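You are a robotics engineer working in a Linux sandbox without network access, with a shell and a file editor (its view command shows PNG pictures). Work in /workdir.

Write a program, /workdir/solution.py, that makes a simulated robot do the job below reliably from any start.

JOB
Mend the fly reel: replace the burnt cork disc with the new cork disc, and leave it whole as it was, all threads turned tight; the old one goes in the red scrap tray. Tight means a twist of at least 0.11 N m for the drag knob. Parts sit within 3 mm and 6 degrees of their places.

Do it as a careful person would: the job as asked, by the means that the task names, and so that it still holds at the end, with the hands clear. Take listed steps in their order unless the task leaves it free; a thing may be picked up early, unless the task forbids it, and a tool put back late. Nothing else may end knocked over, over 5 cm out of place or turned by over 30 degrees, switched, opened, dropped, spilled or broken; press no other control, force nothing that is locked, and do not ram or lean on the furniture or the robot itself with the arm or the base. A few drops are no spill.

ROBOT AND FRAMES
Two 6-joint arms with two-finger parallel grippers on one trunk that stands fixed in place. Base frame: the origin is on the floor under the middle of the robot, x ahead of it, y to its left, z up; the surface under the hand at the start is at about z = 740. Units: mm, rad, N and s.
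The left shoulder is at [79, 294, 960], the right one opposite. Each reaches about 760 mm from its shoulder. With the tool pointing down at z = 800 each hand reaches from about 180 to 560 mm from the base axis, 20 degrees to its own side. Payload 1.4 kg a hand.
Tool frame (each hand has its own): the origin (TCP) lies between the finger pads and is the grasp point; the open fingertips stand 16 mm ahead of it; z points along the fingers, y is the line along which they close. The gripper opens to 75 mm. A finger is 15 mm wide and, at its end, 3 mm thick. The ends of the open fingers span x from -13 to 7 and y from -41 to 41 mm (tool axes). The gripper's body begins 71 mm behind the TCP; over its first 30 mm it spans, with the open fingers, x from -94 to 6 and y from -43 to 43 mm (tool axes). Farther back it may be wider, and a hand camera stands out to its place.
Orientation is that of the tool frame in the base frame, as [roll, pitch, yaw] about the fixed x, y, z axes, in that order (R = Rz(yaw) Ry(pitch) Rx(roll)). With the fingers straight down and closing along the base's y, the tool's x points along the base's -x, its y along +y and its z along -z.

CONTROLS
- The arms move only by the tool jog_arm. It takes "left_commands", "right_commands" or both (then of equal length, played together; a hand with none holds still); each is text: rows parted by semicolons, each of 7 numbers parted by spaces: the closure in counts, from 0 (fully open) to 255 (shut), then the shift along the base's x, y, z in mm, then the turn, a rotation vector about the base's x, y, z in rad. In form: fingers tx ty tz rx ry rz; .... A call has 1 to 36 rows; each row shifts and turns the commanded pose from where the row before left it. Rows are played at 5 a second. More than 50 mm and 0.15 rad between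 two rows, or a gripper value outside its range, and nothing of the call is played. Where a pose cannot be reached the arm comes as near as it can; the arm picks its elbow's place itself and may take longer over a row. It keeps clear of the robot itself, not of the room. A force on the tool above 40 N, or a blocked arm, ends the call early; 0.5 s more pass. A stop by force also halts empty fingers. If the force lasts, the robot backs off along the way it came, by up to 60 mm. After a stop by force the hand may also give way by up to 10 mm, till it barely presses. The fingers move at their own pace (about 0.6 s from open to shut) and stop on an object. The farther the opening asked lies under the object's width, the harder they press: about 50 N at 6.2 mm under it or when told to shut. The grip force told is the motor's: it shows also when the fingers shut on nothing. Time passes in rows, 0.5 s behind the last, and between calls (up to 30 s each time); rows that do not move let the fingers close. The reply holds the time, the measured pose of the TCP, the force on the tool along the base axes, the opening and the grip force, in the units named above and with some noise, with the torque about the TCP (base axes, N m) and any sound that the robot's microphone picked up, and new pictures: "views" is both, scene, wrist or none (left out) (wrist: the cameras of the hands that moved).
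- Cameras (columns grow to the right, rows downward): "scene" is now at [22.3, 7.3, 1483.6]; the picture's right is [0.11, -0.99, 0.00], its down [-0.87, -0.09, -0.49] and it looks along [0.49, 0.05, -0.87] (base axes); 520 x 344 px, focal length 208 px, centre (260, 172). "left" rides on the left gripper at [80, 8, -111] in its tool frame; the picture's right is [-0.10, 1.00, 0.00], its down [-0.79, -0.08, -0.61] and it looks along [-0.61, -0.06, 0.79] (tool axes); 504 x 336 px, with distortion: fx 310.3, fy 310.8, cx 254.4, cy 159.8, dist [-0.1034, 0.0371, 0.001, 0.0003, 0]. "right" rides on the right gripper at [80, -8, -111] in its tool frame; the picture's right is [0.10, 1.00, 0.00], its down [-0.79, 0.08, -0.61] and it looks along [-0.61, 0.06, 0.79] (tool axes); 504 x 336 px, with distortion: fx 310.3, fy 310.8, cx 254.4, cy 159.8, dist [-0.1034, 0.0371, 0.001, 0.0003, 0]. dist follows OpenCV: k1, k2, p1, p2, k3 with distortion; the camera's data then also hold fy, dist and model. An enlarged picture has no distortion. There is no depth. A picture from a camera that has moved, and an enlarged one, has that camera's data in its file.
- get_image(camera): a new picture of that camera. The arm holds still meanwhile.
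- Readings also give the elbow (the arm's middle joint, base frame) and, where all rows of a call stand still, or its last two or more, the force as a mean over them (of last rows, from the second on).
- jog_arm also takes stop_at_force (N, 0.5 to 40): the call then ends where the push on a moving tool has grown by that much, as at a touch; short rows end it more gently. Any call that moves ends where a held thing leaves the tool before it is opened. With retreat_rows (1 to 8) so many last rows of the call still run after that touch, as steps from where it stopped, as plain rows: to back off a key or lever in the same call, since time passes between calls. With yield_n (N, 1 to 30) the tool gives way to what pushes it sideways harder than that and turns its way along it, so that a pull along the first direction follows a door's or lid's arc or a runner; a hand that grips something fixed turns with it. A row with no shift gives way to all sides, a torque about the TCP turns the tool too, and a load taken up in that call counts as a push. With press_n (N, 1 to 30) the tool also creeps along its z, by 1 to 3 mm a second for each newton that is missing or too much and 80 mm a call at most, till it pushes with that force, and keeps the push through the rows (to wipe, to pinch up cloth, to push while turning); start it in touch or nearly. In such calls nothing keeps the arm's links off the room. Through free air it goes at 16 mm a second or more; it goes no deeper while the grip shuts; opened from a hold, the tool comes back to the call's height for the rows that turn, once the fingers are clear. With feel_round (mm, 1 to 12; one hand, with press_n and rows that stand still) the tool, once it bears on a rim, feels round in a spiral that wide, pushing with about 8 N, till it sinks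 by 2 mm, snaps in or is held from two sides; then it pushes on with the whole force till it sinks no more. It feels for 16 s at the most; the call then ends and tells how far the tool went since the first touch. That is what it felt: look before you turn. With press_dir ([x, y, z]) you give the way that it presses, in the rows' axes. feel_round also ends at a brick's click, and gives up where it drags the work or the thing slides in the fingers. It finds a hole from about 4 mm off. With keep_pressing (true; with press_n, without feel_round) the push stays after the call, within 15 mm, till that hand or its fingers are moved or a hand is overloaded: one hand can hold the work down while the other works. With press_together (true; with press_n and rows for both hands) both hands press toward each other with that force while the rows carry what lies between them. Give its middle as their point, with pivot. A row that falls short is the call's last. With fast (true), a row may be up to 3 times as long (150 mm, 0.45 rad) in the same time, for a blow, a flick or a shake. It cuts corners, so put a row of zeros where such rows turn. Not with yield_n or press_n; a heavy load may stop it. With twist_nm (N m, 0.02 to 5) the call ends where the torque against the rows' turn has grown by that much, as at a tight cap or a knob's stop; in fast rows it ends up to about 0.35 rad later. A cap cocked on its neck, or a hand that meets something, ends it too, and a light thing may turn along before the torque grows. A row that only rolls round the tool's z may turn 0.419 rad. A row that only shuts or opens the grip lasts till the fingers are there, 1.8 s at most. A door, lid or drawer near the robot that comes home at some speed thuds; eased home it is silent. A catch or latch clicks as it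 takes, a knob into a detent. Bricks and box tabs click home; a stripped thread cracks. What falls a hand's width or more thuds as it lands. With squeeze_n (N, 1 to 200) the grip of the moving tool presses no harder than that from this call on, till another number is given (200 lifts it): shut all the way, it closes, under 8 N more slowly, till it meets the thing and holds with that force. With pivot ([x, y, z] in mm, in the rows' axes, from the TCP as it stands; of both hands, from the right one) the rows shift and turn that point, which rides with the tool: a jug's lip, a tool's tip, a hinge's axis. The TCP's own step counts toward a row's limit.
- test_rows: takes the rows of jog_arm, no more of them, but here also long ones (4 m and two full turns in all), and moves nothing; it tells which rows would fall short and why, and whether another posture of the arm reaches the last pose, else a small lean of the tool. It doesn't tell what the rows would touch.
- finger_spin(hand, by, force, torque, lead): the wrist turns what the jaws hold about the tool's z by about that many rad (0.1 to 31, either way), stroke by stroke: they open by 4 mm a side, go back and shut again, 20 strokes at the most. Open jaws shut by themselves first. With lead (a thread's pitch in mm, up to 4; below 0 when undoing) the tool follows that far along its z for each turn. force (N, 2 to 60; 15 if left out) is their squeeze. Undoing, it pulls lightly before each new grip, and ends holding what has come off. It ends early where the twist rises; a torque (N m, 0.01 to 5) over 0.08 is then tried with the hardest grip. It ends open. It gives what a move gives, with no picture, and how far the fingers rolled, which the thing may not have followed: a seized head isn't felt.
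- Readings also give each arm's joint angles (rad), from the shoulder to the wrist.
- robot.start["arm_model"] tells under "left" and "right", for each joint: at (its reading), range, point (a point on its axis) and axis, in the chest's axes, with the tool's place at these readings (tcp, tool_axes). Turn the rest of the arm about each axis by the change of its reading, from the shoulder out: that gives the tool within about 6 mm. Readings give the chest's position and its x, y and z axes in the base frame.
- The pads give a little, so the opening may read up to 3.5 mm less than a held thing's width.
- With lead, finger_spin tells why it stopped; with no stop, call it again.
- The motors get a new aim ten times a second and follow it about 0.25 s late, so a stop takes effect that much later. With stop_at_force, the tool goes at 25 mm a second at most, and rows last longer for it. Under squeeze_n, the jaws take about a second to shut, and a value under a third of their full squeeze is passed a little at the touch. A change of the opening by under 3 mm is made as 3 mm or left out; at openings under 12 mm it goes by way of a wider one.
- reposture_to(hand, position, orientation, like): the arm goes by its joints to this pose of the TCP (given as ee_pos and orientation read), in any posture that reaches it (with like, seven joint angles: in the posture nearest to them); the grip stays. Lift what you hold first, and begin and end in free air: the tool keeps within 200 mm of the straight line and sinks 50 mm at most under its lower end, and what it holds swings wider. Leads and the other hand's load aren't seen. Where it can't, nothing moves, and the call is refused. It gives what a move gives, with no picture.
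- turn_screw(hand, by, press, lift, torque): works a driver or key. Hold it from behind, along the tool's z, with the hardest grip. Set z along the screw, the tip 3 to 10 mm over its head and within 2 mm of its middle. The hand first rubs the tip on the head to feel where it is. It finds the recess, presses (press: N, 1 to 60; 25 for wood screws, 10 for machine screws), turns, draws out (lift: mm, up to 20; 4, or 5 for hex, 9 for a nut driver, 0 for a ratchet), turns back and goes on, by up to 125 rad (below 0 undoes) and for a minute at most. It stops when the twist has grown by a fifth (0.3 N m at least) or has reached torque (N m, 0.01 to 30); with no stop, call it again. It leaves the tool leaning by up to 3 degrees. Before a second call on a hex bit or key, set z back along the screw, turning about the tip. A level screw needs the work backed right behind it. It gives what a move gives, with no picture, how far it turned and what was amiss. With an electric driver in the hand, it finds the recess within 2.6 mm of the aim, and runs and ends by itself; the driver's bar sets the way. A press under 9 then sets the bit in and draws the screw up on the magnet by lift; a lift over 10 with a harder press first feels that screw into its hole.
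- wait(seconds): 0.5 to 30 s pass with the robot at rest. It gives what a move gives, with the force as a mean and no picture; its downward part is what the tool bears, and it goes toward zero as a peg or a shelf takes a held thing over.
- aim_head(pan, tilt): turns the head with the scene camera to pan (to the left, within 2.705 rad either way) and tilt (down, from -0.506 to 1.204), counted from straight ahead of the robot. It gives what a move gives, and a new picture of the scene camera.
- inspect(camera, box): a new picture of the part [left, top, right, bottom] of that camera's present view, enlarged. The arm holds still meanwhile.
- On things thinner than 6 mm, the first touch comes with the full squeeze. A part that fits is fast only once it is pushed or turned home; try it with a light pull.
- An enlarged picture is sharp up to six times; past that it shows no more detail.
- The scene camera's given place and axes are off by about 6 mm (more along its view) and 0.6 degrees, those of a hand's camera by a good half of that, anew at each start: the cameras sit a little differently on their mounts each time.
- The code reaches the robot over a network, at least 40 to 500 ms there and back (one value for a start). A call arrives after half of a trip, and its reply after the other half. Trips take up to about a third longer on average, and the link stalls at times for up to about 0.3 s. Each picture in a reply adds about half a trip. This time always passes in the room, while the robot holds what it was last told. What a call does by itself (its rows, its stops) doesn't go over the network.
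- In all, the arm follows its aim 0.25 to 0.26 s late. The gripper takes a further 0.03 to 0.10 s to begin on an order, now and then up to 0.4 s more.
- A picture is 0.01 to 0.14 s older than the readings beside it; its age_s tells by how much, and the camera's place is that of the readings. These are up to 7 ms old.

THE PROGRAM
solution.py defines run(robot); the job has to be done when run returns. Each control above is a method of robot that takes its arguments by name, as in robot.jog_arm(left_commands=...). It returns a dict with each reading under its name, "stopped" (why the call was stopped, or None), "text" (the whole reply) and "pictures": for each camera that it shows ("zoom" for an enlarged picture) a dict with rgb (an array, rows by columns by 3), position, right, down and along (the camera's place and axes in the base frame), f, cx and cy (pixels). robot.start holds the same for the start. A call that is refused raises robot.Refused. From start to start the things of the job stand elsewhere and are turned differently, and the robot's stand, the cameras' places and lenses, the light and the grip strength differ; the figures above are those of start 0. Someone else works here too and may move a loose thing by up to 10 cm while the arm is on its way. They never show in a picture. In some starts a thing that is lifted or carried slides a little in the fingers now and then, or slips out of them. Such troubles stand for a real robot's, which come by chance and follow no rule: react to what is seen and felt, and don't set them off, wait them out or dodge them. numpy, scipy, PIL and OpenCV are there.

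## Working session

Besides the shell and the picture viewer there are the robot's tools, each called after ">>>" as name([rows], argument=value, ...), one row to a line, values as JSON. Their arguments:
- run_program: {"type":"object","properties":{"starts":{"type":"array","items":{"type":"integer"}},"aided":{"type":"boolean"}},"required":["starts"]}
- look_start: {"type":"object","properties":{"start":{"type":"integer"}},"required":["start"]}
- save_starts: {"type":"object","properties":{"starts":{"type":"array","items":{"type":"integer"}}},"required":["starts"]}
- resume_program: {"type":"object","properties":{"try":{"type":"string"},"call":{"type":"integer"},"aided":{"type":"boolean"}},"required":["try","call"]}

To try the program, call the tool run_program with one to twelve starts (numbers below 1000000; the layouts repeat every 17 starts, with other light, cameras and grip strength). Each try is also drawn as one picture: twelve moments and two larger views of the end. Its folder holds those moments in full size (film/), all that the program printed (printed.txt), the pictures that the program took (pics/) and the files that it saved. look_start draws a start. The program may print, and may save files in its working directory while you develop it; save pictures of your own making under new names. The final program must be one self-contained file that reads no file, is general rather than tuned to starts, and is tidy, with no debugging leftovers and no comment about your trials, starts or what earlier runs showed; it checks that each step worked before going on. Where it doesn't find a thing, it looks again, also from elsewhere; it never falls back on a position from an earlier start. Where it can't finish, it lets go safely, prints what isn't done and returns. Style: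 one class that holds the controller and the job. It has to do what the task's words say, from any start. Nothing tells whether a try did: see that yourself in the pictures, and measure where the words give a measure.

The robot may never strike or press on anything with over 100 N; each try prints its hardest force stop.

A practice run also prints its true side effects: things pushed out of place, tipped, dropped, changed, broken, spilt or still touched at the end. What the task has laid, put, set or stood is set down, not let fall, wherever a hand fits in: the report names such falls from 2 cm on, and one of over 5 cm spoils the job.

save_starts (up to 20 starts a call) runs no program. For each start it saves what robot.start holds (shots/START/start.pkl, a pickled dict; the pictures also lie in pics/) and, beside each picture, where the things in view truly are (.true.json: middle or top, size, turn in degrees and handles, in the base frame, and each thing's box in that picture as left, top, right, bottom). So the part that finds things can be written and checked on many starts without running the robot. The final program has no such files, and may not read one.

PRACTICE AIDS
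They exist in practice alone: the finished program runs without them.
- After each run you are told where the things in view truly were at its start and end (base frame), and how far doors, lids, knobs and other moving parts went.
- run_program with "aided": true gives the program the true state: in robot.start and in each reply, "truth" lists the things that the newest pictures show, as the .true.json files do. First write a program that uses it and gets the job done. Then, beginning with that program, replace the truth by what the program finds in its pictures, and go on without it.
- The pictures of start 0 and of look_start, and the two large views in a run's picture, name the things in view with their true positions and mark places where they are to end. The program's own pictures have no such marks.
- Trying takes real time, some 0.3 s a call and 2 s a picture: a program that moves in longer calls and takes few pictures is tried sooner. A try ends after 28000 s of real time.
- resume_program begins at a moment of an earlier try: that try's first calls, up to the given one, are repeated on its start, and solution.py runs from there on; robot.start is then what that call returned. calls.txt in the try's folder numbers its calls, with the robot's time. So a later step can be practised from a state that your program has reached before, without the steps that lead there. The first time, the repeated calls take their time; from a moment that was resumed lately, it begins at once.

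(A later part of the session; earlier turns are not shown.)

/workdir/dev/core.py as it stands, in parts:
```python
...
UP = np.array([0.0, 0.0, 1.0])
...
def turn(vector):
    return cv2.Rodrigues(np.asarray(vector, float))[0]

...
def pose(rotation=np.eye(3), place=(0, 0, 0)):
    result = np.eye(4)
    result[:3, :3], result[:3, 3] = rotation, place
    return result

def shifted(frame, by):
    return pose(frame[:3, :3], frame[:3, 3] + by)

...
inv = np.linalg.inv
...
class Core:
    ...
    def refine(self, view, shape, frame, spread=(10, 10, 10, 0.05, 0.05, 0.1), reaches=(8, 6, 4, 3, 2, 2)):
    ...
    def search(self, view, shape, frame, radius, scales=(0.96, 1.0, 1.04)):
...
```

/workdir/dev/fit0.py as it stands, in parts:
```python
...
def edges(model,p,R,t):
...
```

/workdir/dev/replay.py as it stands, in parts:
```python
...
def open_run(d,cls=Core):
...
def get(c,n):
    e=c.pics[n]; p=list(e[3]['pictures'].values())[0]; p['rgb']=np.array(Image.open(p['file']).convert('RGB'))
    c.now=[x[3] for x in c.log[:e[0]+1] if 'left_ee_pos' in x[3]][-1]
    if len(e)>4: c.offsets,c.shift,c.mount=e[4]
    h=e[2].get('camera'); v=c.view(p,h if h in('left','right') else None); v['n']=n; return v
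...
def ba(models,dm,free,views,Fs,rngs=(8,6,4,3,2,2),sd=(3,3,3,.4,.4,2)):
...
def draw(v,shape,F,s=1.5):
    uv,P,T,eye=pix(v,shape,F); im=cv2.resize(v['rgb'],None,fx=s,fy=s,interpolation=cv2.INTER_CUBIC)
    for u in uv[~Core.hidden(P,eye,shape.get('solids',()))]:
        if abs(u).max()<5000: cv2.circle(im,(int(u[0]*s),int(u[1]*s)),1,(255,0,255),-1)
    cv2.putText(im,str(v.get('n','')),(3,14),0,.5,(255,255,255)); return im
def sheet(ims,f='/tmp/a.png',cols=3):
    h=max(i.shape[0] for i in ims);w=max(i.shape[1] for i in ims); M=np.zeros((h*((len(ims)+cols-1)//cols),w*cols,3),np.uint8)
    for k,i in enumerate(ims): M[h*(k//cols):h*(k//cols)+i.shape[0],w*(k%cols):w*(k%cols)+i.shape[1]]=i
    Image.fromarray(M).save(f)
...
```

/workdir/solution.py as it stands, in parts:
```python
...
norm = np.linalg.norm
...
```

View /tmp/a.png

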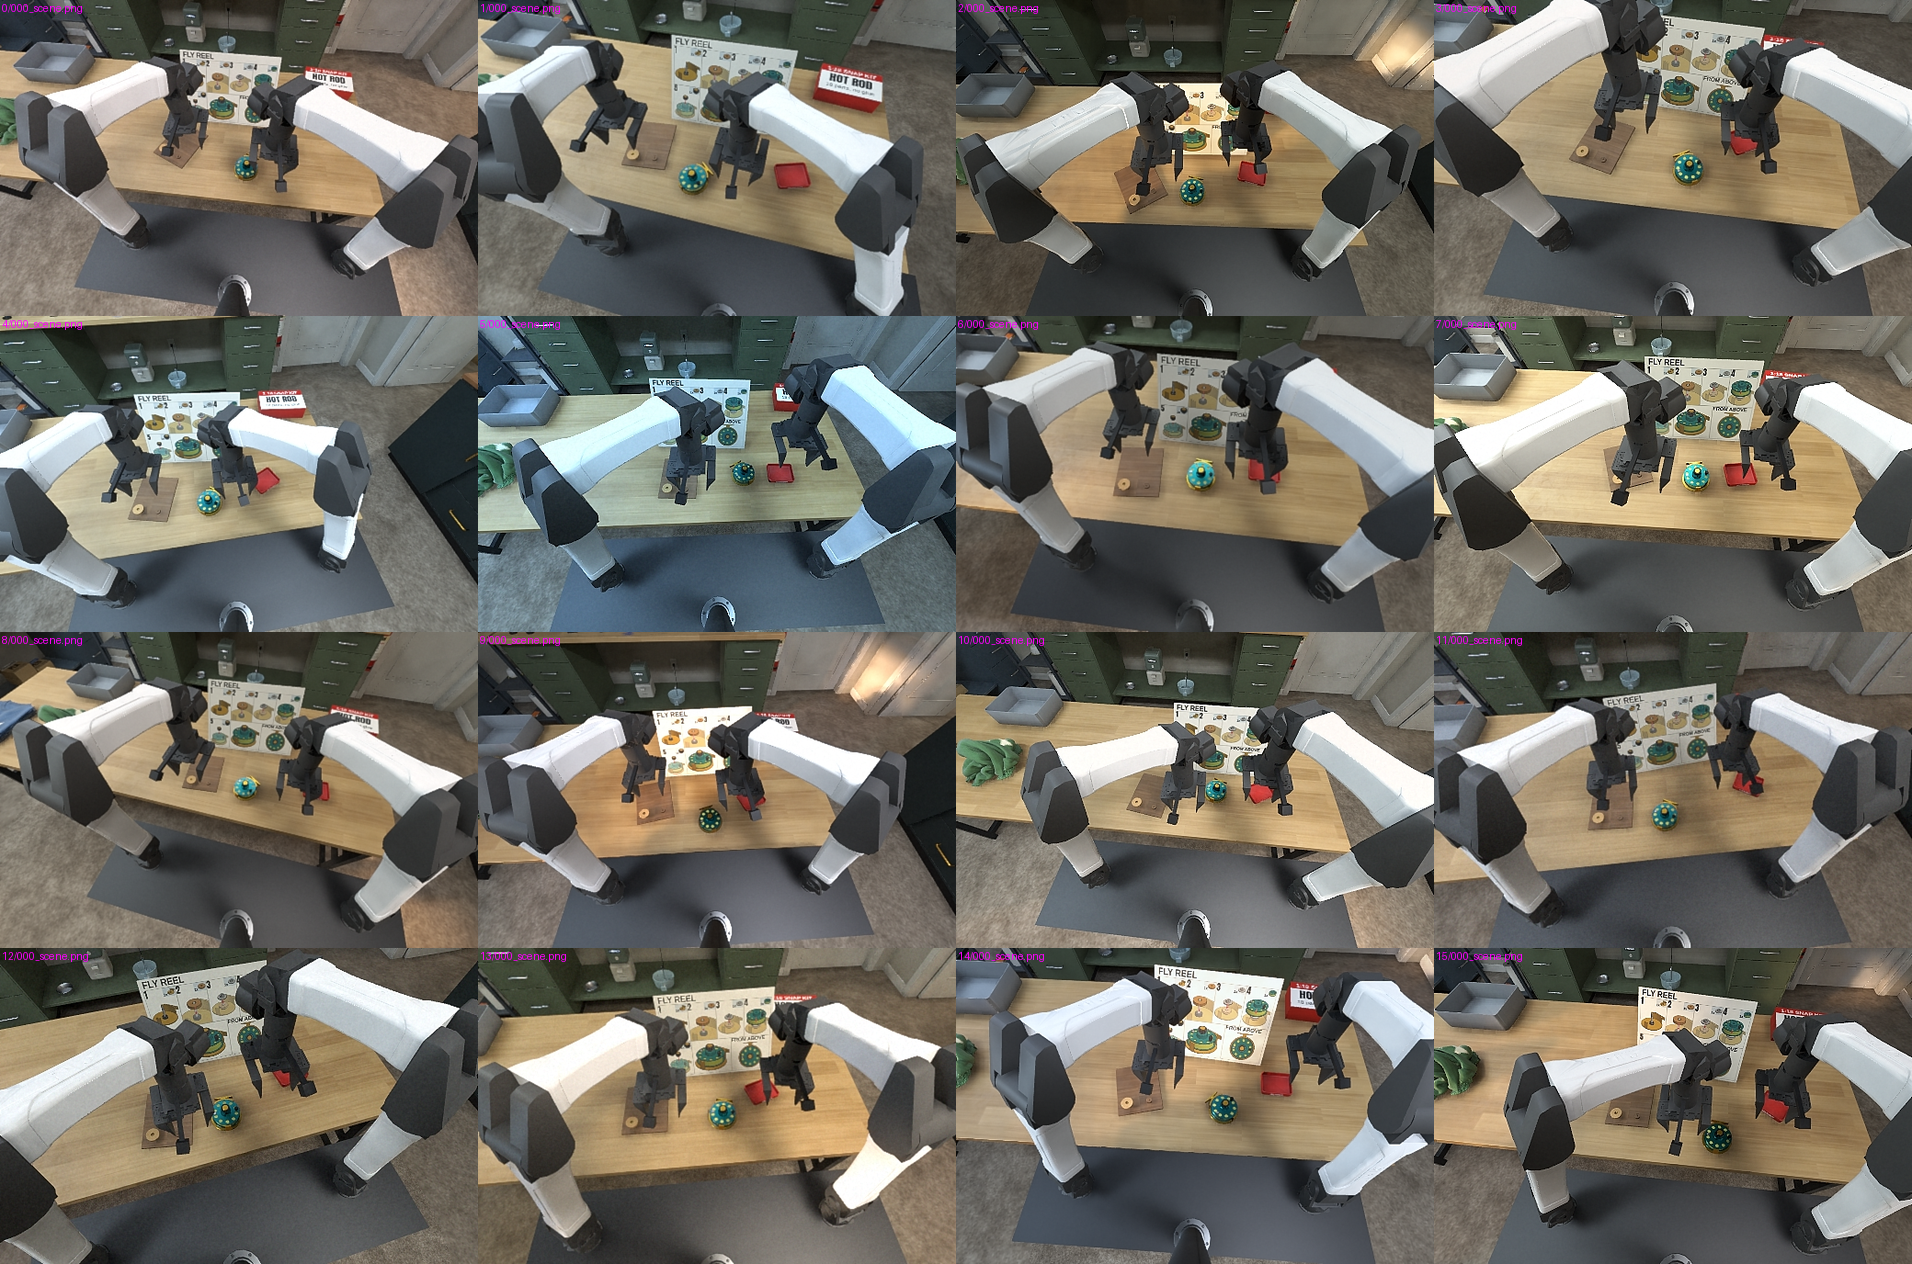

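```bash
cd /workdir/dev; cat > f3.py <<'EOF'
from replay import *
c=open_run('009_start0'); c.offsets['left']=np.radians([-0.01,-0.34,0.63,-4.1,0.01,2.46]); c.shift['left']=np.array([-8.73,10.31,1.61]); c.mount['left']=shifted(c.mount['left'],[-0.82,1.98,-0.51])
ims=[]
for n,box in ((151,(140,20,370,240)),(161,(140,60,370,290)),(13,(170,130,340,300)),(142,(170,130,340,300))):
    v=get(c,n); x0,y0,x1,y1=box; im=v['rgb'][y0:y1,x0:x1]; im=(255*(im/255.)**.5).astype(np.uint8); ims.append(cv2.resize(im,(800,800),interpolation=cv2.INTER_CUBIC))
sheet(ims[:2]+ims[3:],cols=3)
EOF
python3 f3.py
```

```text
(no output)
```

View /tmp/a.png

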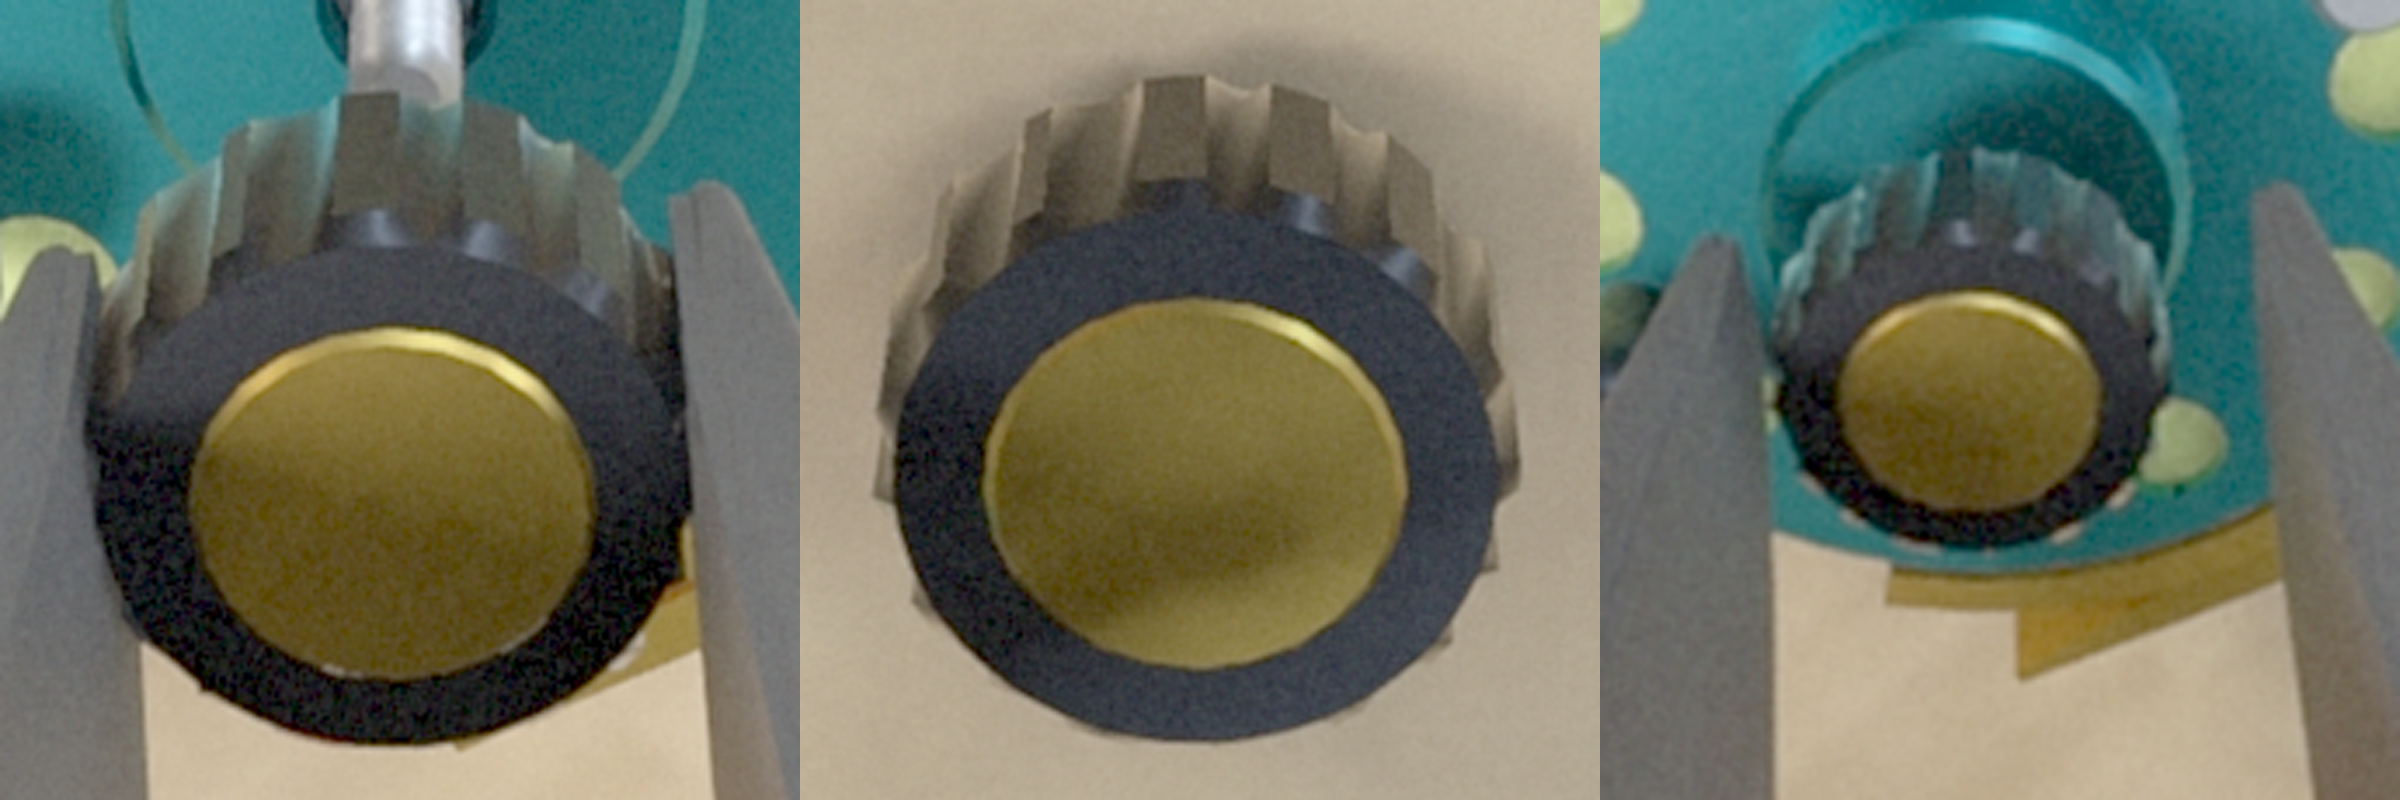

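```bash
cd /workdir/dev; cat > f3.py <<'EOF'
from replay import *
c=open_run('009_start0'); c.offsets['left']=np.radians([-0.01,-0.34,0.63,-4.1,0.01,2.46]); c.shift['left']=np.array([-8.73,10.31,1.61]); c.mount['left']=shifted(c.mount['left'],[-0.82,1.98,-0.51])
holes=[(35*np.cos(a),35*np.sin(a),5.5,27) for a in np.radians(18+36*np.arange(10))]
def model(d):
    return dict(n=30,rings=[(0,0,46,27),(0,0,46,27,3,363),(0,0,46,27,6,366),(0,0,d['rhub'],d['zhub']),(-35.6,0,4.6,30.2),(0,0,d['rc'],d['zc']),(0,0,d['rk'],d['zk']),(0,0,52,d['zb']),(0,0,52,d['zb'],5,365),(d['xh'],0,d['rh'],d['zh'])]+holes,
      solids=[(0,0,46,24,27),(0,0,46,0,2.6),(0,0,42,0,27),(0,0,17,27,38.5),(35,0,5,27,43),(-35.6,0,4.6,27,30.2),(0,0,12.5,45,56.5)])
dm=dict(rhub=17,zhub=38.7,rc=9.1,zc=57.3,rk=12.9,zk=57,zb=-5.8,xh=35,rh=5,zh=44)
V=[get(c,n) for n in (6,8,11,13,16,20)]
F=pose(turn(UP*np.radians(-111.9)),[383,12,749])
Fs=[c.refine(v,model(dm)|dict(rings=[r for r in model(dm)['rings'] if len(r)==4]),c.search(v,dict(rings=[(0,0,46,27)]+holes),F,6))[0] for v in V]
dm,Fs=ba(model,dm,list(dm),V,Fs,(4,4,3,2,2),sd=(3,3,3,1,1,2))
ims=[draw(v,model(dm),G,1.5) for v,G in zip(V,Fs)][3:]
def knob(d): return dict(rings=[(0,0,dm['rc'],18+dm['zc']-dm['zk']),(0,0,d['rk'],18)])
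for n,p in ((161,[317,239,740]),(151,[381,10,819]),(150,[381,10,819])):
    v=get(c,n); F=pose(place=p); G,q=c.refine(v,knob(dm),c.search(v,knob(dm),F,6),(5,5,5,.001,.001,.1)); print(q,G[:3,3],(inv(v['tool'])@G)[:3,3]); ims.append(draw(v,knob(dm),G))
sheet(ims)
EOF
python3 f3.py
```

```text
med 0.28 {'rhub': 17.03, 'zhub': 38.24, 'rc': 9.14, 'zc': 57.28, 'rk': 12.9, 'zk': 57.29, 'zb': -5.29, 'xh': 35.1, 'rh': 5.01, 'zh': 44.31}
0.8023952095808383 [316.31 239.2  739.05] [-4.64 -0.04 53.3 ]
0.8102189781021898 [381.15   9.64 818.7 ] [-0.75 -0.22 20.49]
0.896551724137931 [381.19   9.59 818.53] [-0.81 -0.23 20.67]
```

```bash
cd /workdir/dev; cat > job.py <<'EOF'
"""Mends the fly reel: takes it apart, swaps the cork disc and puts it together again.

Lengths are in mm. A pose is a 4 x 4 matrix in the base frame; that of a thing lies at the middle of its underside.
A shape lists the edges that a thing shows, as rings (x, y, radius, z), lines and flanks (radius, low, high), and the
upright cylinders (x, y, radius, low, high) that hide edges.
"""
import cv2
import numpy as np
from numpy.linalg import inv, norm
from scipy.spatial.transform import Rotation


def turn(vector):
    return cv2.Rodrigues(np.asarray(vector, float))[0]


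def turn_of(matrix):
    return Rotation.from_matrix(matrix).as_rotvec()


def pose(rotation=np.eye(3), place=(0, 0, 0)):
    result = np.eye(4)
    result[:3, :3], result[:3, 3] = rotation, place
    return result


def upright(place, yaw=0.0):
    return pose(turn([0, 0, yaw]), place)


def shifted(frame, by):
    return pose(frame[:3, :3], frame[:3, 3] + by)


def carry(frame, points):
    return points @ frame[:3, :3].T + frame[:3, 3]


def squared(columns):
    u, _, v = np.linalg.svd(columns)
    return u @ v


def yaw_of(frame):
    return np.arctan2(frame[1, 0] - frame[0, 1], frame[0, 0] + frame[1, 1])


def wrap(angle):
    return (angle + np.pi) % (2 * np.pi) - np.pi


def arc(radius, z, degrees):
    return [(radius * np.cos(angle), radius * np.sin(angle), z) for angle in np.radians(degrees)]


TABLE = 740.0
UP = np.array([0.0, 0.0, 1.0])
STIFFNESS = np.array([80.0, 80, 80, 10, 10, 10])
FINGER = np.array([[-6.4, 0, 14.7], [4.7, 0, 15.9], [6.2, 2.6, 16.0], [6.4, 7.5, -11.8], [6.7, 15.85, -32.4]])
FINGER_BACK = np.array([[7.0, 36, -65], [-60, 0, -62], [-15, 0, 0]])
SPINDLE = 58.0

FRAME = dict(
    rings=[(0, 0, 52, 3), (0, 0, 2, SPINDLE)], flanks=[(3.9, 13, 46), (3, 49, 56)],
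    lines=[arc(radius, 34, degrees) for radius in (48, 52) for degrees in (range(50, 131, 10), range(260, 281, 10))]
    + [arc(48, 3, [degrees]) + arc(48, 34, [degrees]) for degrees in (50, 130, 260, 280)],
    solids=[(0, 0, 4, 0, 47), (0, 0, 3, 0, 57)])
CORK = dict(rings=[(0, 0, 21, 8), (0, 0, 21, 0)], solids=[(0, 0, 21, 0, 8)])
PLATE = dict(rings=[(0, 0, 19.7, 2.8), (0, 0, 10.1, 11.4), (0, 0, 5, 11.4)],
             solids=[(0, 0, 19.5, 0, 2.8), (0, 0, 10, 0, 11.4)])
SPOOL = dict(
    rings=[(0, 0, 46, 27), (0, 0, 17, 38.3), (-35.6, 0, 4.6, 30.2), (35.1, 0, 5, 44.3)]
    + [(x, y, 5.5, z) for x, y, z in arc(35, 27, range(18, 360, 36))],
    solids=[(0, 0, 46, 24, 27), (0, 0, 46, 0, 2.6), (0, 0, 42, 0, 27), (0, 0, 17, 27, 38.3), (35.1, 0, 5, 27, 44.3),
            (-35.6, 0, 4.6, 27, 30.2)])
KNOB = dict(rings=[(0, 0, 9.14, 18), (0, 0, 12.9, 18)], solids=[(0, 0, 13, 6, 18), (0, 0, 10, 0, 6)])

# seat: height of the underside on the reel; grip: height of the TCP over the underside; width: at the grip.
PARTS = {
    'burnt cork': dict(shape=CORK, radius=21, seat=12.0, grip=17.5, width=42, squeeze=14),
    'new cork': dict(shape=CORK, radius=21, seat=12.0, grip=17.5, width=42, squeeze=14),
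    'plate': dict(shape=PLATE, radius=20, seat=20.0, grip=21.0, width=20, squeeze=25),
    'spool': dict(shape=SPOOL, radius=46, seat=8.4, grip=45.5, width=34, squeeze=40),
    'knob': dict(shape=KNOB, radius=14, seat=47.7, grip=21.0, width=27.5, squeeze=25),
}


class ReelMender:
    def __init__(self, robot):
        self.robot = robot
        self.now = robot.start
        self.hands = ('left', 'right')
        chest = pose(squared(np.array(self.now['chest axes']).T), self.now['chest position'])
        self.arm, self.given_mount = {}, {}
        for hand in self.hands:
            model = robot.start['arm_model'][hand]
            real = [i for i, axis in enumerate(model['axis']) if any(axis)]
            axes = np.array(model['axis'])[real] @ chest[:3, :3].T
            self.arm[hand] = dict(
                real=real, at=np.array(model['at'])[real], range=np.array(model['range'])[real],
                points=carry(chest, np.array(model['point'])[real]), axes=axes / norm(axes, axis=1)[:, None],
                tool=chest @ pose(squared(np.array(model['tool_axes']).T), model['tcp']))
            self.given_mount[hand] = inv(self.read_pose(hand)) @ self.given_camera(self.now['pictures'][hand])
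        self.mount = dict(self.given_mount)
        self.offsets = {hand: np.zeros(6) for hand in self.hands}
        self.shift = {hand: np.zeros(3) for hand in self.hands}
        self.closure = {hand: 0 for hand in self.hands}
        self.head = self.given_camera(self.now['pictures']['scene'])
        self.hand = None
        self.held, self.hold = None, None
        self.stack = ['burnt cork', 'plate', 'spool', 'knob']
        self.places = {}

    def call(self, name, **arguments):
        reply = getattr(self.robot, name)(**arguments)
        if 'left_ee_pos' in reply:
            self.now = reply
        return reply

    # ---- kinematics

    def chain(self, angles):
        """The tool's pose and the joints' axes and points at these joint angles."""
        arm = self.arm[self.hand]
        frame, axes, points = np.eye(4), [], []
        for axis, point, angle in zip(arm['axes'], arm['points'], angles - arm['at']):
            axes.append(frame[:3, :3] @ axis)
            points.append(carry(frame, point))
            rotation = turn(axis * angle)
            frame = frame @ pose(rotation, point - rotation @ point)
        return frame @ arm['tool'], np.array(axes), np.array(points)

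    def solve(self, tool, angles):
        for _ in range(40):
            frame, axes, points = self.chain(angles)
            miss = np.r_[tool[:3, 3] - frame[:3, 3], 200 * turn_of(tool[:3, :3] @ frame[:3, :3].T)]
            if norm(miss) < 0.01:
                return angles
            jacobian = np.c_[np.cross(axes, frame[:3, 3] - points), 200 * axes]
            step = np.linalg.solve(jacobian @ jacobian.T + 4 * np.eye(6), jacobian @ miss)
            angles = angles + step * min(1, 0.4 / abs(step).max())
        return None

    def read_pose(self, hand):
        return pose(Rotation.from_euler('xyz', self.now[hand + '_orientation']).as_matrix(), self.now[hand + '_ee_pos'])

    def read_angles(self, tool=None):
        rough = np.array(self.now[self.hand + '_joint angles'])[self.arm[self.hand]['real']]
        fine = self.solve(self.read_pose(self.hand) if tool is None else tool, rough)
        return rough if fine is None else fine

    def true_chain(self, angles):
        """As chain, for motor angles, with the arm's calibrated errors."""
        tool, axes, points = self.chain(angles + self.offsets[self.hand])
        return shifted(tool, self.shift[self.hand]), axes, points + self.shift[self.hand]

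    def true_solve(self, tool, angles):
        found = self.solve(shifted(tool, -self.shift[self.hand]), angles + self.offsets[self.hand])
        return None if found is None else found - self.offsets[self.hand]

    def tool(self):
        return self.true_chain(self.read_angles())[0]

    def gap(self):
        return self.now[self.hand + '_finger_gap']

    def shoulder(self, hand):
        return self.arm[hand]['points'][0][:2]

    def bearing(self, place):
        x, y = place[:2] - self.shoulder(self.hand)
        return np.arctan2(y, x)

    def posture(self, tool, margin=0.06):
        """Motor angles for a true pose, or None out of reach."""
        arm = self.arm[self.hand]
        out = self.bearing(tool[:3, 3])
        swing = wrap(out - self.bearing(arm['tool'][:3, 3])) * arm['axes'][0][2]
        roll = wrap(self.heading(tool) - out) * np.sign(arm['axes'][5][2])
        angles = self.true_solve(tool, np.array([arm['at'][0] + swing, 0.6, 1.4, 1.0, 1.57, roll]))
        if angles is None:
            return None
        low, high = arm['range'].T
        low = np.maximum(low, [-9, -9, 0.42, -9, -9, -9])
        return angles if np.all(angles > low + margin) and np.all(angles < high - margin) else None

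    @staticmethod
    def downward(place, heading, lean=0.0):
        """A tool pose with the fingers down, the camera looking along the heading and the fingers leaning that way."""
        return pose(turn(UP * heading) @ turn([0, -lean, 0]) @ np.diag([-1.0, 1, -1]), place)

    @staticmethod
    def heading(tool):
        return np.arctan2(-tool[0, 1], tool[1, 1])

    # ---- moving

    def play(self, rows, **options):
        for first in range(0, len(rows), 36):
            text = ';'.join(f'{self.closure[self.hand]} ' + ' '.join(f'{v:.5f}' for v in row) for row in rows[first:first + 36])
            reply = self.call('jog_arm', **{self.hand + '_commands': text}, **options)
            if reply['stopped']:
                break
        return reply

    @staticmethod
    def steps(poses):
        rows = []
        for before, after in zip(poses[:-1], poses[1:]):
            row = np.r_[after[:3, 3] - before[:3, 3], turn_of(after[:3, :3] @ before[:3, :3].T)]
            parts = int(np.ceil(max(norm(row[:3]) / 45, norm(row[3:]) / 0.145, 1e-6)))
            rows += [row / parts] * parts
        return rows

    def move(self, tool, step=30.0):
        """Takes the tool straight to a true pose."""
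        first, last = self.read_angles(), self.posture(tool, 0.0)
        if last is None:
            raise RuntimeError(f'the {self.hand} hand does not reach {tool[:3, 3].round()}')
        here = self.tool()
        way = tool[:3, 3] - here[:3, 3]
        count = int(np.ceil(max(1, norm(way) / step, norm(turn_of(tool[:3, :3] @ here[:3, :3].T)) / 0.11, abs(last - first)[5] / 0.13)))
        poses = [self.chain(first)[0]]
        for share in np.arange(1, count + 1) / count:
            angles = first + (last - first) * share
            straight = self.true_solve(pose(self.true_chain(angles)[0][:3, :3], here[:3, 3] + way * share), angles)
            poses.append(self.chain(angles if straight is None else straight)[0])
        return self.play(self.steps(poses))

    def settle(self, tool, within=0.6, tries=5, step=10.0):
        """Moves to a pose in free air and trims away what friction leaves over."""
        for _ in range(tries):
            here = self.tool()
            miss = tool[:3, 3] - here[:3, 3]
            if norm(miss * [1, 1, 0.6]) < within and norm(turn_of(tool[:3, :3] @ here[:3, :3].T)) < 0.012 * within:
                break
            self.move(tool, step)

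    def travel(self, tool):
        """Goes to a pose by way of a height that is clear of all things."""
        here = self.tool()
        if norm((tool - here)[:2, 3]) > 12:
            level = TABLE + 78 + (PARTS[self.held]['grip'] if self.held else 16)
            if here[2, 3] < level - 6:
                self.move(shifted(here, UP * (level - here[2, 3])), 15)
            if tool[2, 3] < level - 6:
                self.move(shifted(tool, UP * (level - tool[2, 3])))
        self.move(tool, 30 if tool[2, 3] > TABLE + 88 else 15)

    def loaded(self, angles, push):
        """The pose to command so that the tool, blocked at these motor angles, pushes down with this force."""
        tool, axes, points = self.chain(angles)
        torques = np.cross(axes, tool[:3, 3] - points)[:, 2] * push / 1000
        return self.chain(angles - torques / STIFFNESS)[0]

    def twist(self, angle, push, rise=0.0, pace=0.13, **options):
        """Turns the tool about the vertical while it pushes down, then takes the push off."""
        angles, tool = self.read_angles(), self.tool()
        poses = [self.loaded(angles, push * share) for share in (0, 0.5, 1, 1)]
        count = int(np.ceil(abs(angle) / pace))
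        for share in np.arange(1, count + 1) / count:
            angles = self.true_solve(pose(turn(UP * angle * share) @ tool[:3, :3], tool[:3, 3] + UP * rise * share), angles)
            poses.append(self.loaded(angles, push))
        self.play(self.steps(poses), **options)
        self.show('turned')  #DEV
        self.play(self.steps([self.loaded(angles, push * share) for share in (1, 0.5, 0)]))

    def fingers(self, gap, **options):
        self.closure[self.hand] = int(np.clip(round(255 * (1 - gap / 75.2)), 0, 255))
        self.play([np.zeros(6)] * 2, **options)

    def park(self):
        here = self.tool()
        if here[2, 3] < TABLE + 110:
            self.move(shifted(here, UP * (TABLE + 120 - here[2, 3])), 15)
        x, y = self.shoulder(self.hand)
        self.move(self.downward([x + 190, y + 200 * np.sign(y), TABLE + 260], 0.8 * np.sign(y)), 40)

    def use(self, hand):
        """Changes to a hand; the other one gets out of its way."""
        if self.hand not in (None, hand):
            self.park()
        self.hand = hand

    # ---- pictures

    @staticmethod
    def given_camera(picture):
        return pose(squared(np.c_[picture['right'], picture['down'], picture['along']]), picture['position'])

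    @staticmethod
    def project(view, points):
        local = carry(inv(view['camera']), np.atleast_2d(points))
        return view['centre'] + view['f'] * local[..., :2] / local[..., 2:]

    def view(self, picture, on_hand):
        """A picture with its slopes, its calibrated camera and the mask of what the fingers leave free."""
        smooth = cv2.GaussianBlur(np.sqrt(picture['rgb'].astype(np.float32) * 255), (0, 0), 0.8)
        view = dict(rgb=picture['rgb'], f=picture['f'], centre=np.array([picture['cx'], picture['cy']]),
                    camera=self.given_camera(picture), free=np.ones(smooth.shape[:2], np.uint8),
                    slopes=(cv2.Sobel(smooth, -1, 1, 0) / 8, cv2.Sobel(smooth, -1, 0, 1) / 8))
        if on_hand:
            view['angles'] = self.read_angles(view['camera'] @ inv(self.given_mount[self.hand]))
            view['tool'] = self.true_chain(view['angles'])[0]
            view['camera'] = view['tool'] @ self.mount[self.hand]
            for side in (-1, 1):
                corners = (np.r_[FINGER, FINGER_BACK] + [0, self.gap() / 2, 0]) * [1, side, 1]
                view = self.masked(view, carry(view['tool'], corners))
        return view

    def masked(self, view, corners):
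        mask = np.zeros_like(view['free'])
        cv2.fillPoly(mask, [self.project(view, corners).round().astype(np.int32)], 1)
        return dict(view, free=view['free'] & (1 - cv2.dilate(mask, np.ones((7, 7), np.uint8))))

    def past_held(self, view):
        """The view without what the held part covers."""
        for x, y, radius, low, high in PARTS[self.held]['shape']['solids'] if self.held else ():
            points = np.array(arc(radius + 1, low, range(0, 360, 15)) + arc(radius + 1, high, range(0, 360, 15))) + [x, y, 0]
            points = carry(view['tool'] @ self.hold, points)
            hull = cv2.convexHull(self.project(view, points).astype(np.float32), returnPoints=False)
            view = self.masked(view, points[hull.ravel()])
        return view

    def enlarge(self, place, radius, scene=False):
        """An enlarged picture that shows a ball of this radius round a place."""
        camera = 'scene' if scene else self.hand
        whole = self.robot.start['pictures'][camera]
        local = carry(inv(self.head if scene else self.tool() @ self.mount[camera]), place)
        size = np.array(whole['rgb'].shape[1::-1], float)
        half = size / 2 * np.clip(2 * whole['f'] * radius / local[2] / size[1], 1 / 6, 1)
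        slope = local[:2] / local[2]
        slope = slope * (1 + whole.get('dist', [0])[0] * min(slope @ slope, 1))
        middle = np.clip([whole['cx'], whole['cy']] + whole['f'] * slope, half, size - half)
        box = [int(v) for v in np.r_[middle - half, middle + half].round()]
        return self.view(self.call('inspect', camera=camera, box=box)['pictures']['zoom'], not scene)

    # ---- fitting shapes

    @staticmethod
    def hidden(points, eye, solids):
        result, sight = np.zeros(len(points), bool), eye - points
        for x, y, radius, low, high in solids:
            offset = points[:, :2] - [x, y]
            a, b = (sight[:, :2] ** 2).sum(1) + 1e-9, (offset * sight[:, :2]).sum(1)
            square = b * b - a * ((offset ** 2).sum(1) - (radius - 0.25) ** 2)
            root = np.sqrt(np.maximum(square, 0))
            levels = (np.array([[low + 0.25], [high - 0.25]]) - points[:, 2]) / sight[:, 2]
            enter = np.maximum(np.maximum((-b - root) / a, levels.min(0)), 0)
            result |= (square > 0) & (np.minimum((root - b) / a, levels.max(0)) > enter)
        return result

    def outline(self, view, shape, frame):
        """Points on the visible edges of a shape, with their pixels and the edges' normals in the picture."""
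        eye = carry(inv(frame), view['camera'][:3, 3])
        density = view['f'] / norm(eye) / 5
        points, tangents = [], []
        for x, y, radius, z in shape.get('rings', ()):
            count = int(np.clip(2 * np.pi * radius * density, 10, 200))
            angle = np.arange(count) * 2 * np.pi / count
            points.append([x, y, z] + radius * np.c_[np.cos(angle), np.sin(angle), 0 * angle])
            tangents.append(np.c_[-np.sin(angle), np.cos(angle), 0 * angle])
        lines = [np.array(line, float) for line in shape.get('lines', ())]
        for radius, low, high in shape.get('flanks', ()):
            for side in (-1, 1):
                angle = np.arctan2(eye[1], eye[0]) + side * np.arccos(min(1, radius / norm(eye[:2])))
                lines.append(np.array([[radius * np.cos(angle), radius * np.sin(angle), z] for z in (low, high)]))
        for line in lines:
            for a, b in zip(line[:-1], line[1:]):
                count = int(max(2, norm(b - a) * density))
                points.append(a + np.outer((np.arange(count) + 0.5) / count, b - a))
                tangents.append(np.tile((b - a) / norm(b - a), (count, 1)))
        points, tangents = np.vstack(points), np.vstack(tangents)
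        seen = ~self.hidden(points, eye, shape.get('solids', ()))
        world = carry(frame, points[seen])
        pixels = self.project(view, world)
        along = self.project(view, carry(frame, points[seen] + 0.1 * tangents[seen])) - pixels
        return world, pixels, along[:, ::-1] * [-1, 1] / norm(along, axis=1)[:, None]

    def search(self, view, shape, frame, radius, levels=(0,)):
        """The level shift of a shape, within a radius, at which most of its edges meet edges of the picture."""
        if 'layers' not in view:
            gx, gy = view['slopes']
            view['layers'] = []
            for angle in np.arange(12) * np.pi / 12:
                c, s = np.float32(np.cos(angle)), np.float32(np.sin(angle))
                layer = np.clip((norm(gx * c + gy * s, axis=2) - 2 * norm(gy * c - gx * s, axis=2)) / 6, 0, 1)
                view['layers'].append(cv2.GaussianBlur(cv2.dilate(layer, np.ones((3, 3))), (0, 0), 1.5))
        layers = np.pad(np.array(view['layers']) * view['free'], ((0, 0), (1, 1), (1, 1)))
        step = 2.5 * norm(frame[:3, 3] - view['camera'][:3, 3]) / view['f']
        tiles = int(np.ceil(radius / 35))
        half = radius / tiles
        axis = np.linspace(-half, half, 2 * int(half / step) + 3)
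        shifts = np.stack(np.meshgrid(axis, axis, levels), -1).reshape(-1, 3)
        best, result = -1, frame
        for i, j in np.ndindex(tiles, tiles):
            middle = shifted(frame, np.array([2 * i + 1 - tiles, 2 * j + 1 - tiles, 0]) * half)
            world, _, normals = self.outline(view, shape, middle)
            every = len(world) // 120 + 1
            bins = np.round(np.arctan2(normals[::every, 1], normals[::every, 0]) * 12 / np.pi).astype(int) % 12
            pixels = self.project(view, world[::every] + shifts[:, None])
            pixels = np.clip(pixels + 1, 0, np.array(layers.shape[:0:-1]) - 1).astype(int)
            votes = layers[bins, pixels[..., 1], pixels[..., 0]].mean(1)
            if votes.max() > best:
                best, result = votes.max(), shifted(middle, shifts[votes.argmax()])
        return result, best

    def refine(self, view, shape, frame, spread, reaches=(6, 5, 4, 3, 2, 2)):
        """Fits a shape's pose to the edges near it; gives it with the share of the outline that is met."""
        height, width = view['free'].shape
        moved, prior = np.zeros(6), np.diag(1 / np.array(spread) ** 2)
        for reach in reaches:
            world, pixels, normals = self.outline(view, shape, frame)
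            total = len(world)
            keep = np.all((pixels > 3) & (pixels < [width - 4, height - 4]), axis=1)
            keep[keep] = view['free'][pixels[keep, 1].astype(int), pixels[keep, 0].astype(int)] > 0
            world, pixels, normals = world[keep], pixels[keep], normals[keep]
            if len(world) < 0.2 * total:
                return frame, 0.0
            steps = np.arange(-reach, reach + 0.01, 0.25)
            spots = (pixels[:, None] + steps[:, None] * normals[:, None] - 0.5).astype(np.float32)
            gx, gy = (cv2.remap(slope, spots[..., 0], spots[..., 1], cv2.INTER_CUBIC, borderMode=cv2.BORDER_REPLICATE)
                      for slope in view['slopes'])
            nx, ny = normals.T[:, :, None, None]
            across, along = norm(gx * nx + gy * ny, axis=2), norm(gx * ny - gy * nx, axis=2)
            peak = (across >= np.roll(across, 1, 1)) & (across > np.roll(across, -1, 1)) & (across > np.maximum(2 * along, 2.5))
            peak[:, [0, -1]] = False
            merit = peak * np.minimum(across, 15) * np.exp(-0.5 * (steps / (0.6 * reach)) ** 2)
            miss, found = steps[merit.argmax(1)], merit.max(1) > 0
            local = carry(inv(view['camera']), world)
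            pull = np.c_[normals, -(normals * local[:, :2]).sum(1) / local[:, 2]] * view['f'] / local[:, 2:]
            pull = pull @ view['camera'][:3, :3].T
            jacobian, step = np.c_[pull, np.cross(world - frame[:3, 3], pull)], np.zeros(6)
            for _ in range(6):
                weight = found / (1 + ((miss - jacobian @ step) * 4 / reach) ** 2)
                step = np.linalg.solve(jacobian.T @ (jacobian * weight[:, None]) + prior, jacobian.T @ (weight * miss) - prior @ moved)
            moved += step
            frame = pose(turn(step[3:]) @ frame[:3, :3], frame[:3, 3] + step[:3])
        return frame, float(np.mean(found & (abs(miss - jacobian @ step) < 1.2)))

    def fit(self, view, shape, frame, doubt, levels=(-2, 0, 2), tilt=0.002):
        """Searches for a shape and refines its pose from each level; gives the best fit."""
        fits = [self.refine(view, shape, self.search(view, shape, frame, doubt, [level])[0], (5, 5, 3, tilt, tilt, 0.1))
                for level in levels]
        return max(fits, key=lambda fit: fit[1])

    def shape(self, name):
        """The shape of a thing; that of the reel holds what is on its spindle."""
        if name != 'reel':
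            return PARTS[name]['shape']
        whole = dict(rings=FRAME['rings'][:1], solids=[]) if 'spool' in self.stack else dict(FRAME)
        for part in self.stack:
            shape, seat = PARTS[part]['shape'], PARTS[part]['seat']
            whole['solids'] = whole['solids'] + [(x, y, r, low + seat, high + seat) for x, y, r, low, high in shape['solids']]
            if part == 'spool' or 'spool' not in self.stack:
                whole['rings'] = whole['rings'] + [(x, y, r, z + seat) for x, y, r, z in shape['rings']]
        return whole

    def look(self, name, doubt=5.0, **options):
        """Finds a thing near its last known place with the hand's camera."""
        guess = self.places[name]
        radius = 56 if name == 'reel' else PARTS[name]['radius'] + 4
        view = self.enlarge(guess[:3, 3] + UP * (28 if name in ('reel', 'spool') else 8), radius + doubt)
        found, quality = self.fit(self.past_held(view), self.shape(name), guess, doubt, **options)
        self.seen(name, view, found, quality)  #DEV
        self.places[name] = upright(found[:3, 3], yaw_of(found))
        return view, found, quality

    # ---- calibration

    def find_mount(self):
        """Takes the camera's place on the hand from its picture of the fingers."""
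        view = self.enlarge(self.tool()[:3, 3], 52)
        view['free'][:] = 1
        shape = dict(lines=[(FINGER + [0, self.gap() / 2, 0]) * [1, side, 1] for side in (-1, 1)])
        guess = self.search(view, shape, view['tool'], 14, range(-10, 11, 2))[0]
        seen, quality = self.refine(view, shape, guess, (4, 4, 4, 0.003, 0.003, 0.003))
        self.mount[self.hand] = inv(seen) @ view['camera']
        self.p('mount', quality, (self.mount[self.hand] - self.given_mount[self.hand])[:3, 3])  #DEV

    def learn(self, sightings):
        """Fits the joints' offsets and the arm's shift so that all sightings show one reel, level on the table."""
        hand = self.hand
        for _ in range(3):
            rows, misses = [], []
            first = self.true_chain(sightings[0][0])[0] @ sightings[0][1]
            weight = 1 / np.array([0.7, 0.7, 0.6, 0.003, 0.003, 0.004])
            for angles, seen in sightings:
                tool, axes, points = self.true_chain(angles)
                reel = tool @ seen
                block = np.c_[np.c_[np.cross(axes, reel[:3, 3] - points), axes].T, np.eye(6, 3), -np.eye(6)[:, [0, 1, 5]]]
                rows.append(block * weight[:, None])
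                misses.append(weight * np.r_[first[:2, 3] - reel[:2, 3], TABLE - reel[2, 3], np.cross(reel[:3, 2], UP)[:2],
                                             wrap(yaw_of(first) - yaw_of(reel))])
            tool, axes, points = self.true_chain(sightings[0][0])
            rows.append(np.c_[np.cross(axes, tool[:3, 3] - points).T, np.eye(3, 6)] / 7)
            misses.append((self.chain(sightings[0][0])[0] - tool)[:3, 3] / 7)
            spread = np.array([0.008, 0.007, 0.01, 0.045, 0.04, 0.045, 20, 20, 5, 100, 100, 100])
            rows.append(np.diag(1 / spread))
            misses.append(np.r_[[0, -0.003, 0.014, 0, 0, 0] - self.offsets[hand], -self.shift[hand], 0, 0, 0] / spread)
            step = np.linalg.lstsq(np.vstack(rows), np.concatenate(misses), rcond=None)[0]
            self.offsets[hand], self.shift[hand] = self.offsets[hand] + step[:6], self.shift[hand] + step[6:9]
        return self.true_chain(sightings[-1][0])[0] @ sightings[-1][1]

    def over(self, place, height, roll=0.0, lean=0.0):
        """A tool pose over a place, or as near to it as the arm reaches."""
        out = self.bearing(place)
        for back in range(0, 400, 10):
            spot = np.r_[place[:2] - back * np.array([np.cos(out), np.sin(out)]), TABLE + height]
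            tool = self.downward(spot, out + roll / (1 + back / 100), lean)
            if self.posture(tool) is not None:
                return tool
        raise RuntimeError(f'the {self.hand} hand does not get near {place.round()}')

    def calibrate(self):
        self.travel(self.over(self.places['reel'][:3, 3], 130))
        self.find_mount()
        sightings = []
        for height, roll, lean in ((130, 0, 0), (100, 1.2, 0), (100, -1.2, 0), (100, 0, 0.3), (95, 0, 0)):
            self.travel(self.over(self.places['reel'][:3, 3], height, roll, lean))
            view, found, quality = self.look('reel', 15 if sightings else 35, levels=(-8, -4, 0, 4, 8), tilt=0.05)
            sightings.append((view['angles'], inv(view['tool']) @ found))
            found = self.learn(sightings)
            self.places['reel'] = upright(found[:3, 3], yaw_of(found))
            self.p('   cal', found[:3, 3], np.degrees(self.offsets[self.hand]), self.shift[self.hand])  #DEV


def run(robot):
    ReelMender(robot).mend()
EOF
cat > devtail.py <<'EOF'

import pickle, traceback
np.set_printoptions(precision=2,suppress=True,linewidth=200)
class Dev(ReelMender):
    def __init__(s,robot):
        s.log=[]; s.truth={}; s.out=open('out.txt','w'); s.fits=[]; super().__init__(robot); s.note(robot.start,'start',{})
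    def note(s,o,name,kw):
        for t in (o.get('truth') or []): s.truth[t['name']]=t
        s.log.append((len(s.log),name,kw,{k:(v if k!='pictures' else {c:{a:b for a,b in p.items() if a!='rgb'} for c,p in v.items()}) for k,v in o.items() if k!='text' or name!='inspect'},
          dict(offsets=dict(s.offsets),shift=dict(s.shift),mount=dict(s.mount),hand=s.hand,held=s.held,hold=s.hold,stack=list(s.stack),places=dict(s.places),head=s.head)))
    def call(s,name,**kw):
        o=super().call(name,**kw); s.note(o,name,kw)
        if o['stopped']: s.p('  STOP',name,o['stopped'])
        L=[l for l in o['text'].split('\n') if not l.startswith(('left','right','time','chest','head')) and l.strip()]
        if name=='jog_arm' and L: s.p('   TEXT',L)
        return o
    def p(s,*a): print(len(s.log)-1,*a,file=s.out,flush=True)
    def show(s,tag=''):
        o=s.now; h=s.hand; T=s.tool()
        s.p(tag,'t',o['time_s'],T[:3,3],np.degrees(Rotation.from_matrix(T[:3,:3]@np.diag([-1.,1,-1])).as_euler('xyz')),'F',o[h+'_ft_force'],'T',o[h+'_torque'],'gap',o[h+'_finger_gap'],o[h+'_gripper_force'])
    def seen(s,name,v,G,q):
        s.fits.append((len(s.log)-1,name,G,q))
        s.p('  see',name,round(q,2),G[:3,3],np.degrees(G[:2,2]),round(np.degrees(yaw_of(G)),1),*(['in tool',(inv(v['tool'])@G)[:3,3]] if 'tool' in v else []))
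    def tr(s,*names): s.p('   truth',[(n,s.truth[n]['centre'],s.truth[n]['yaw'],s.truth[n]['tilt']) for n in s.truth if any(k in n for k in names) and 'centre' in s.truth[n]])
    def save(s): pickle.dump((s.log,s.fits),open('log.pkl','wb'))
    def true_pose(s,n):
        t=s.truth[n]; return upright(t['centre'][:2]+[t['foot_top_z'][0]],np.radians(t['yaw']))
def run(robot):
    d=Dev(robot)
    try: experiment(d)
    except Exception: traceback.print_exc(file=d.out); traceback.print_exc()
    finally: d.save(); d.out.flush()
def experiment(d): d.mend()
EOF
cat > e8.py <<'EOF'
def experiment(d):
    for h in d.hands: d.hand=h; d.park()
    d.hand=None
    o=d.call('aim_head',pan=0,tilt=1.1); d.head=d.given_camera(o['pictures']['scene'])
    d.enlarge(np.array([420,0,740.]),330,True)
    d.places['reel']=d.true_pose('reel spool'); d.places['reel'][2,3]=TABLE
    d.places['new cork']=d.true_pose('new cork disc'); tray=d.true_pose('scrap tray')
    for p in (d.places['reel'],d.places['new cork'],tray): d.enlarge(p[:3,3]+UP*10,110,True)
    R=d.places['reel']
    d.use('left'); d.calibrate()
    c=d.places['new cork'][:3,3]
    d.travel(d.over(c,130)); d.enlarge(c,200); d.look('new cork',30)
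    for z,r,l in ((70,0,0),(55,1.2,0),(55,-1.2,0),(55,0,.45)):
        d.travel(d.over(d.places['new cork'][:3,3],z,r,l)); d.look('new cork',5)
    d.use('right'); d.places['reel']=R; d.calibrate(); c=tray[:3,3]
    for z,r,l in ((130,0,0),(90,1.2,0),(90,-1.2,0),(90,0,.4)):
        d.travel(d.over(c,z,r,l)); d.enlarge(c+UP*10,90)
    d.park()
EOF
cat > build.sh <<'EOF'
#!/bin/bash
# build.sh [experiment]  -> dev solution;  build.sh final -> clean solution
cd /workdir/dev
if [ "$1" = final ]; then grep -v '#DEV' job.py > ../solution.py; else cat job.py devtail.py $1 > ../solution.py; fi
python3 -m py_compile ../solution.py && rm -rf ../__pycache__
EOF
chmod +x build.sh; ./build.sh e8.py
```

```text
(no output)
```

>>> run_program(starts=[0], aided=true)

```text
start 0: the program ran to its end; ended at 87 s after 54 calls; force stops 0; side effects: none; picture: runs/010_start0/film.png
truly, at the start (base frame, mm): reel frame middle [383.0, 2.0, 769.0], turned -111.0 degrees; new cork disc middle [434.0, 373.0, 760.0], turned -114.0 degrees; reel spool middle [378.0, 4.0, 771.0], turned -111.0 degrees; drag knob middle [378.0, 4.0, 797.0], turned -111.0 degrees; red scrap tray top [499.0, -157.0, 744.0], turned 96.0 degrees; reel service board middle [474.0, 309.0, 750.0], turned -114.0 degrees; scrap tray middle [499.0, -157.0, 751.0], turned -84.0 degrees; leaflet middle [713.0, 116.0, 873.0], turned -90.0 degrees
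truly, at the end (base frame, mm): reel frame middle [383.0, 2.0, 769.0], turned -111.0 degrees; new cork disc middle [434.0, 373.0, 760.0], turned -114.0 degrees; reel spool middle [378.0, 4.0, 771.0], turned -111.0 degrees; drag knob middle [378.0, 4.0, 797.0], turned -111.0 degrees; red scrap tray top [499.0, -157.0, 744.0], turned 96.0 degrees; reel service board middle [474.0, 309.0, 750.0], turned -114.0 degrees
```

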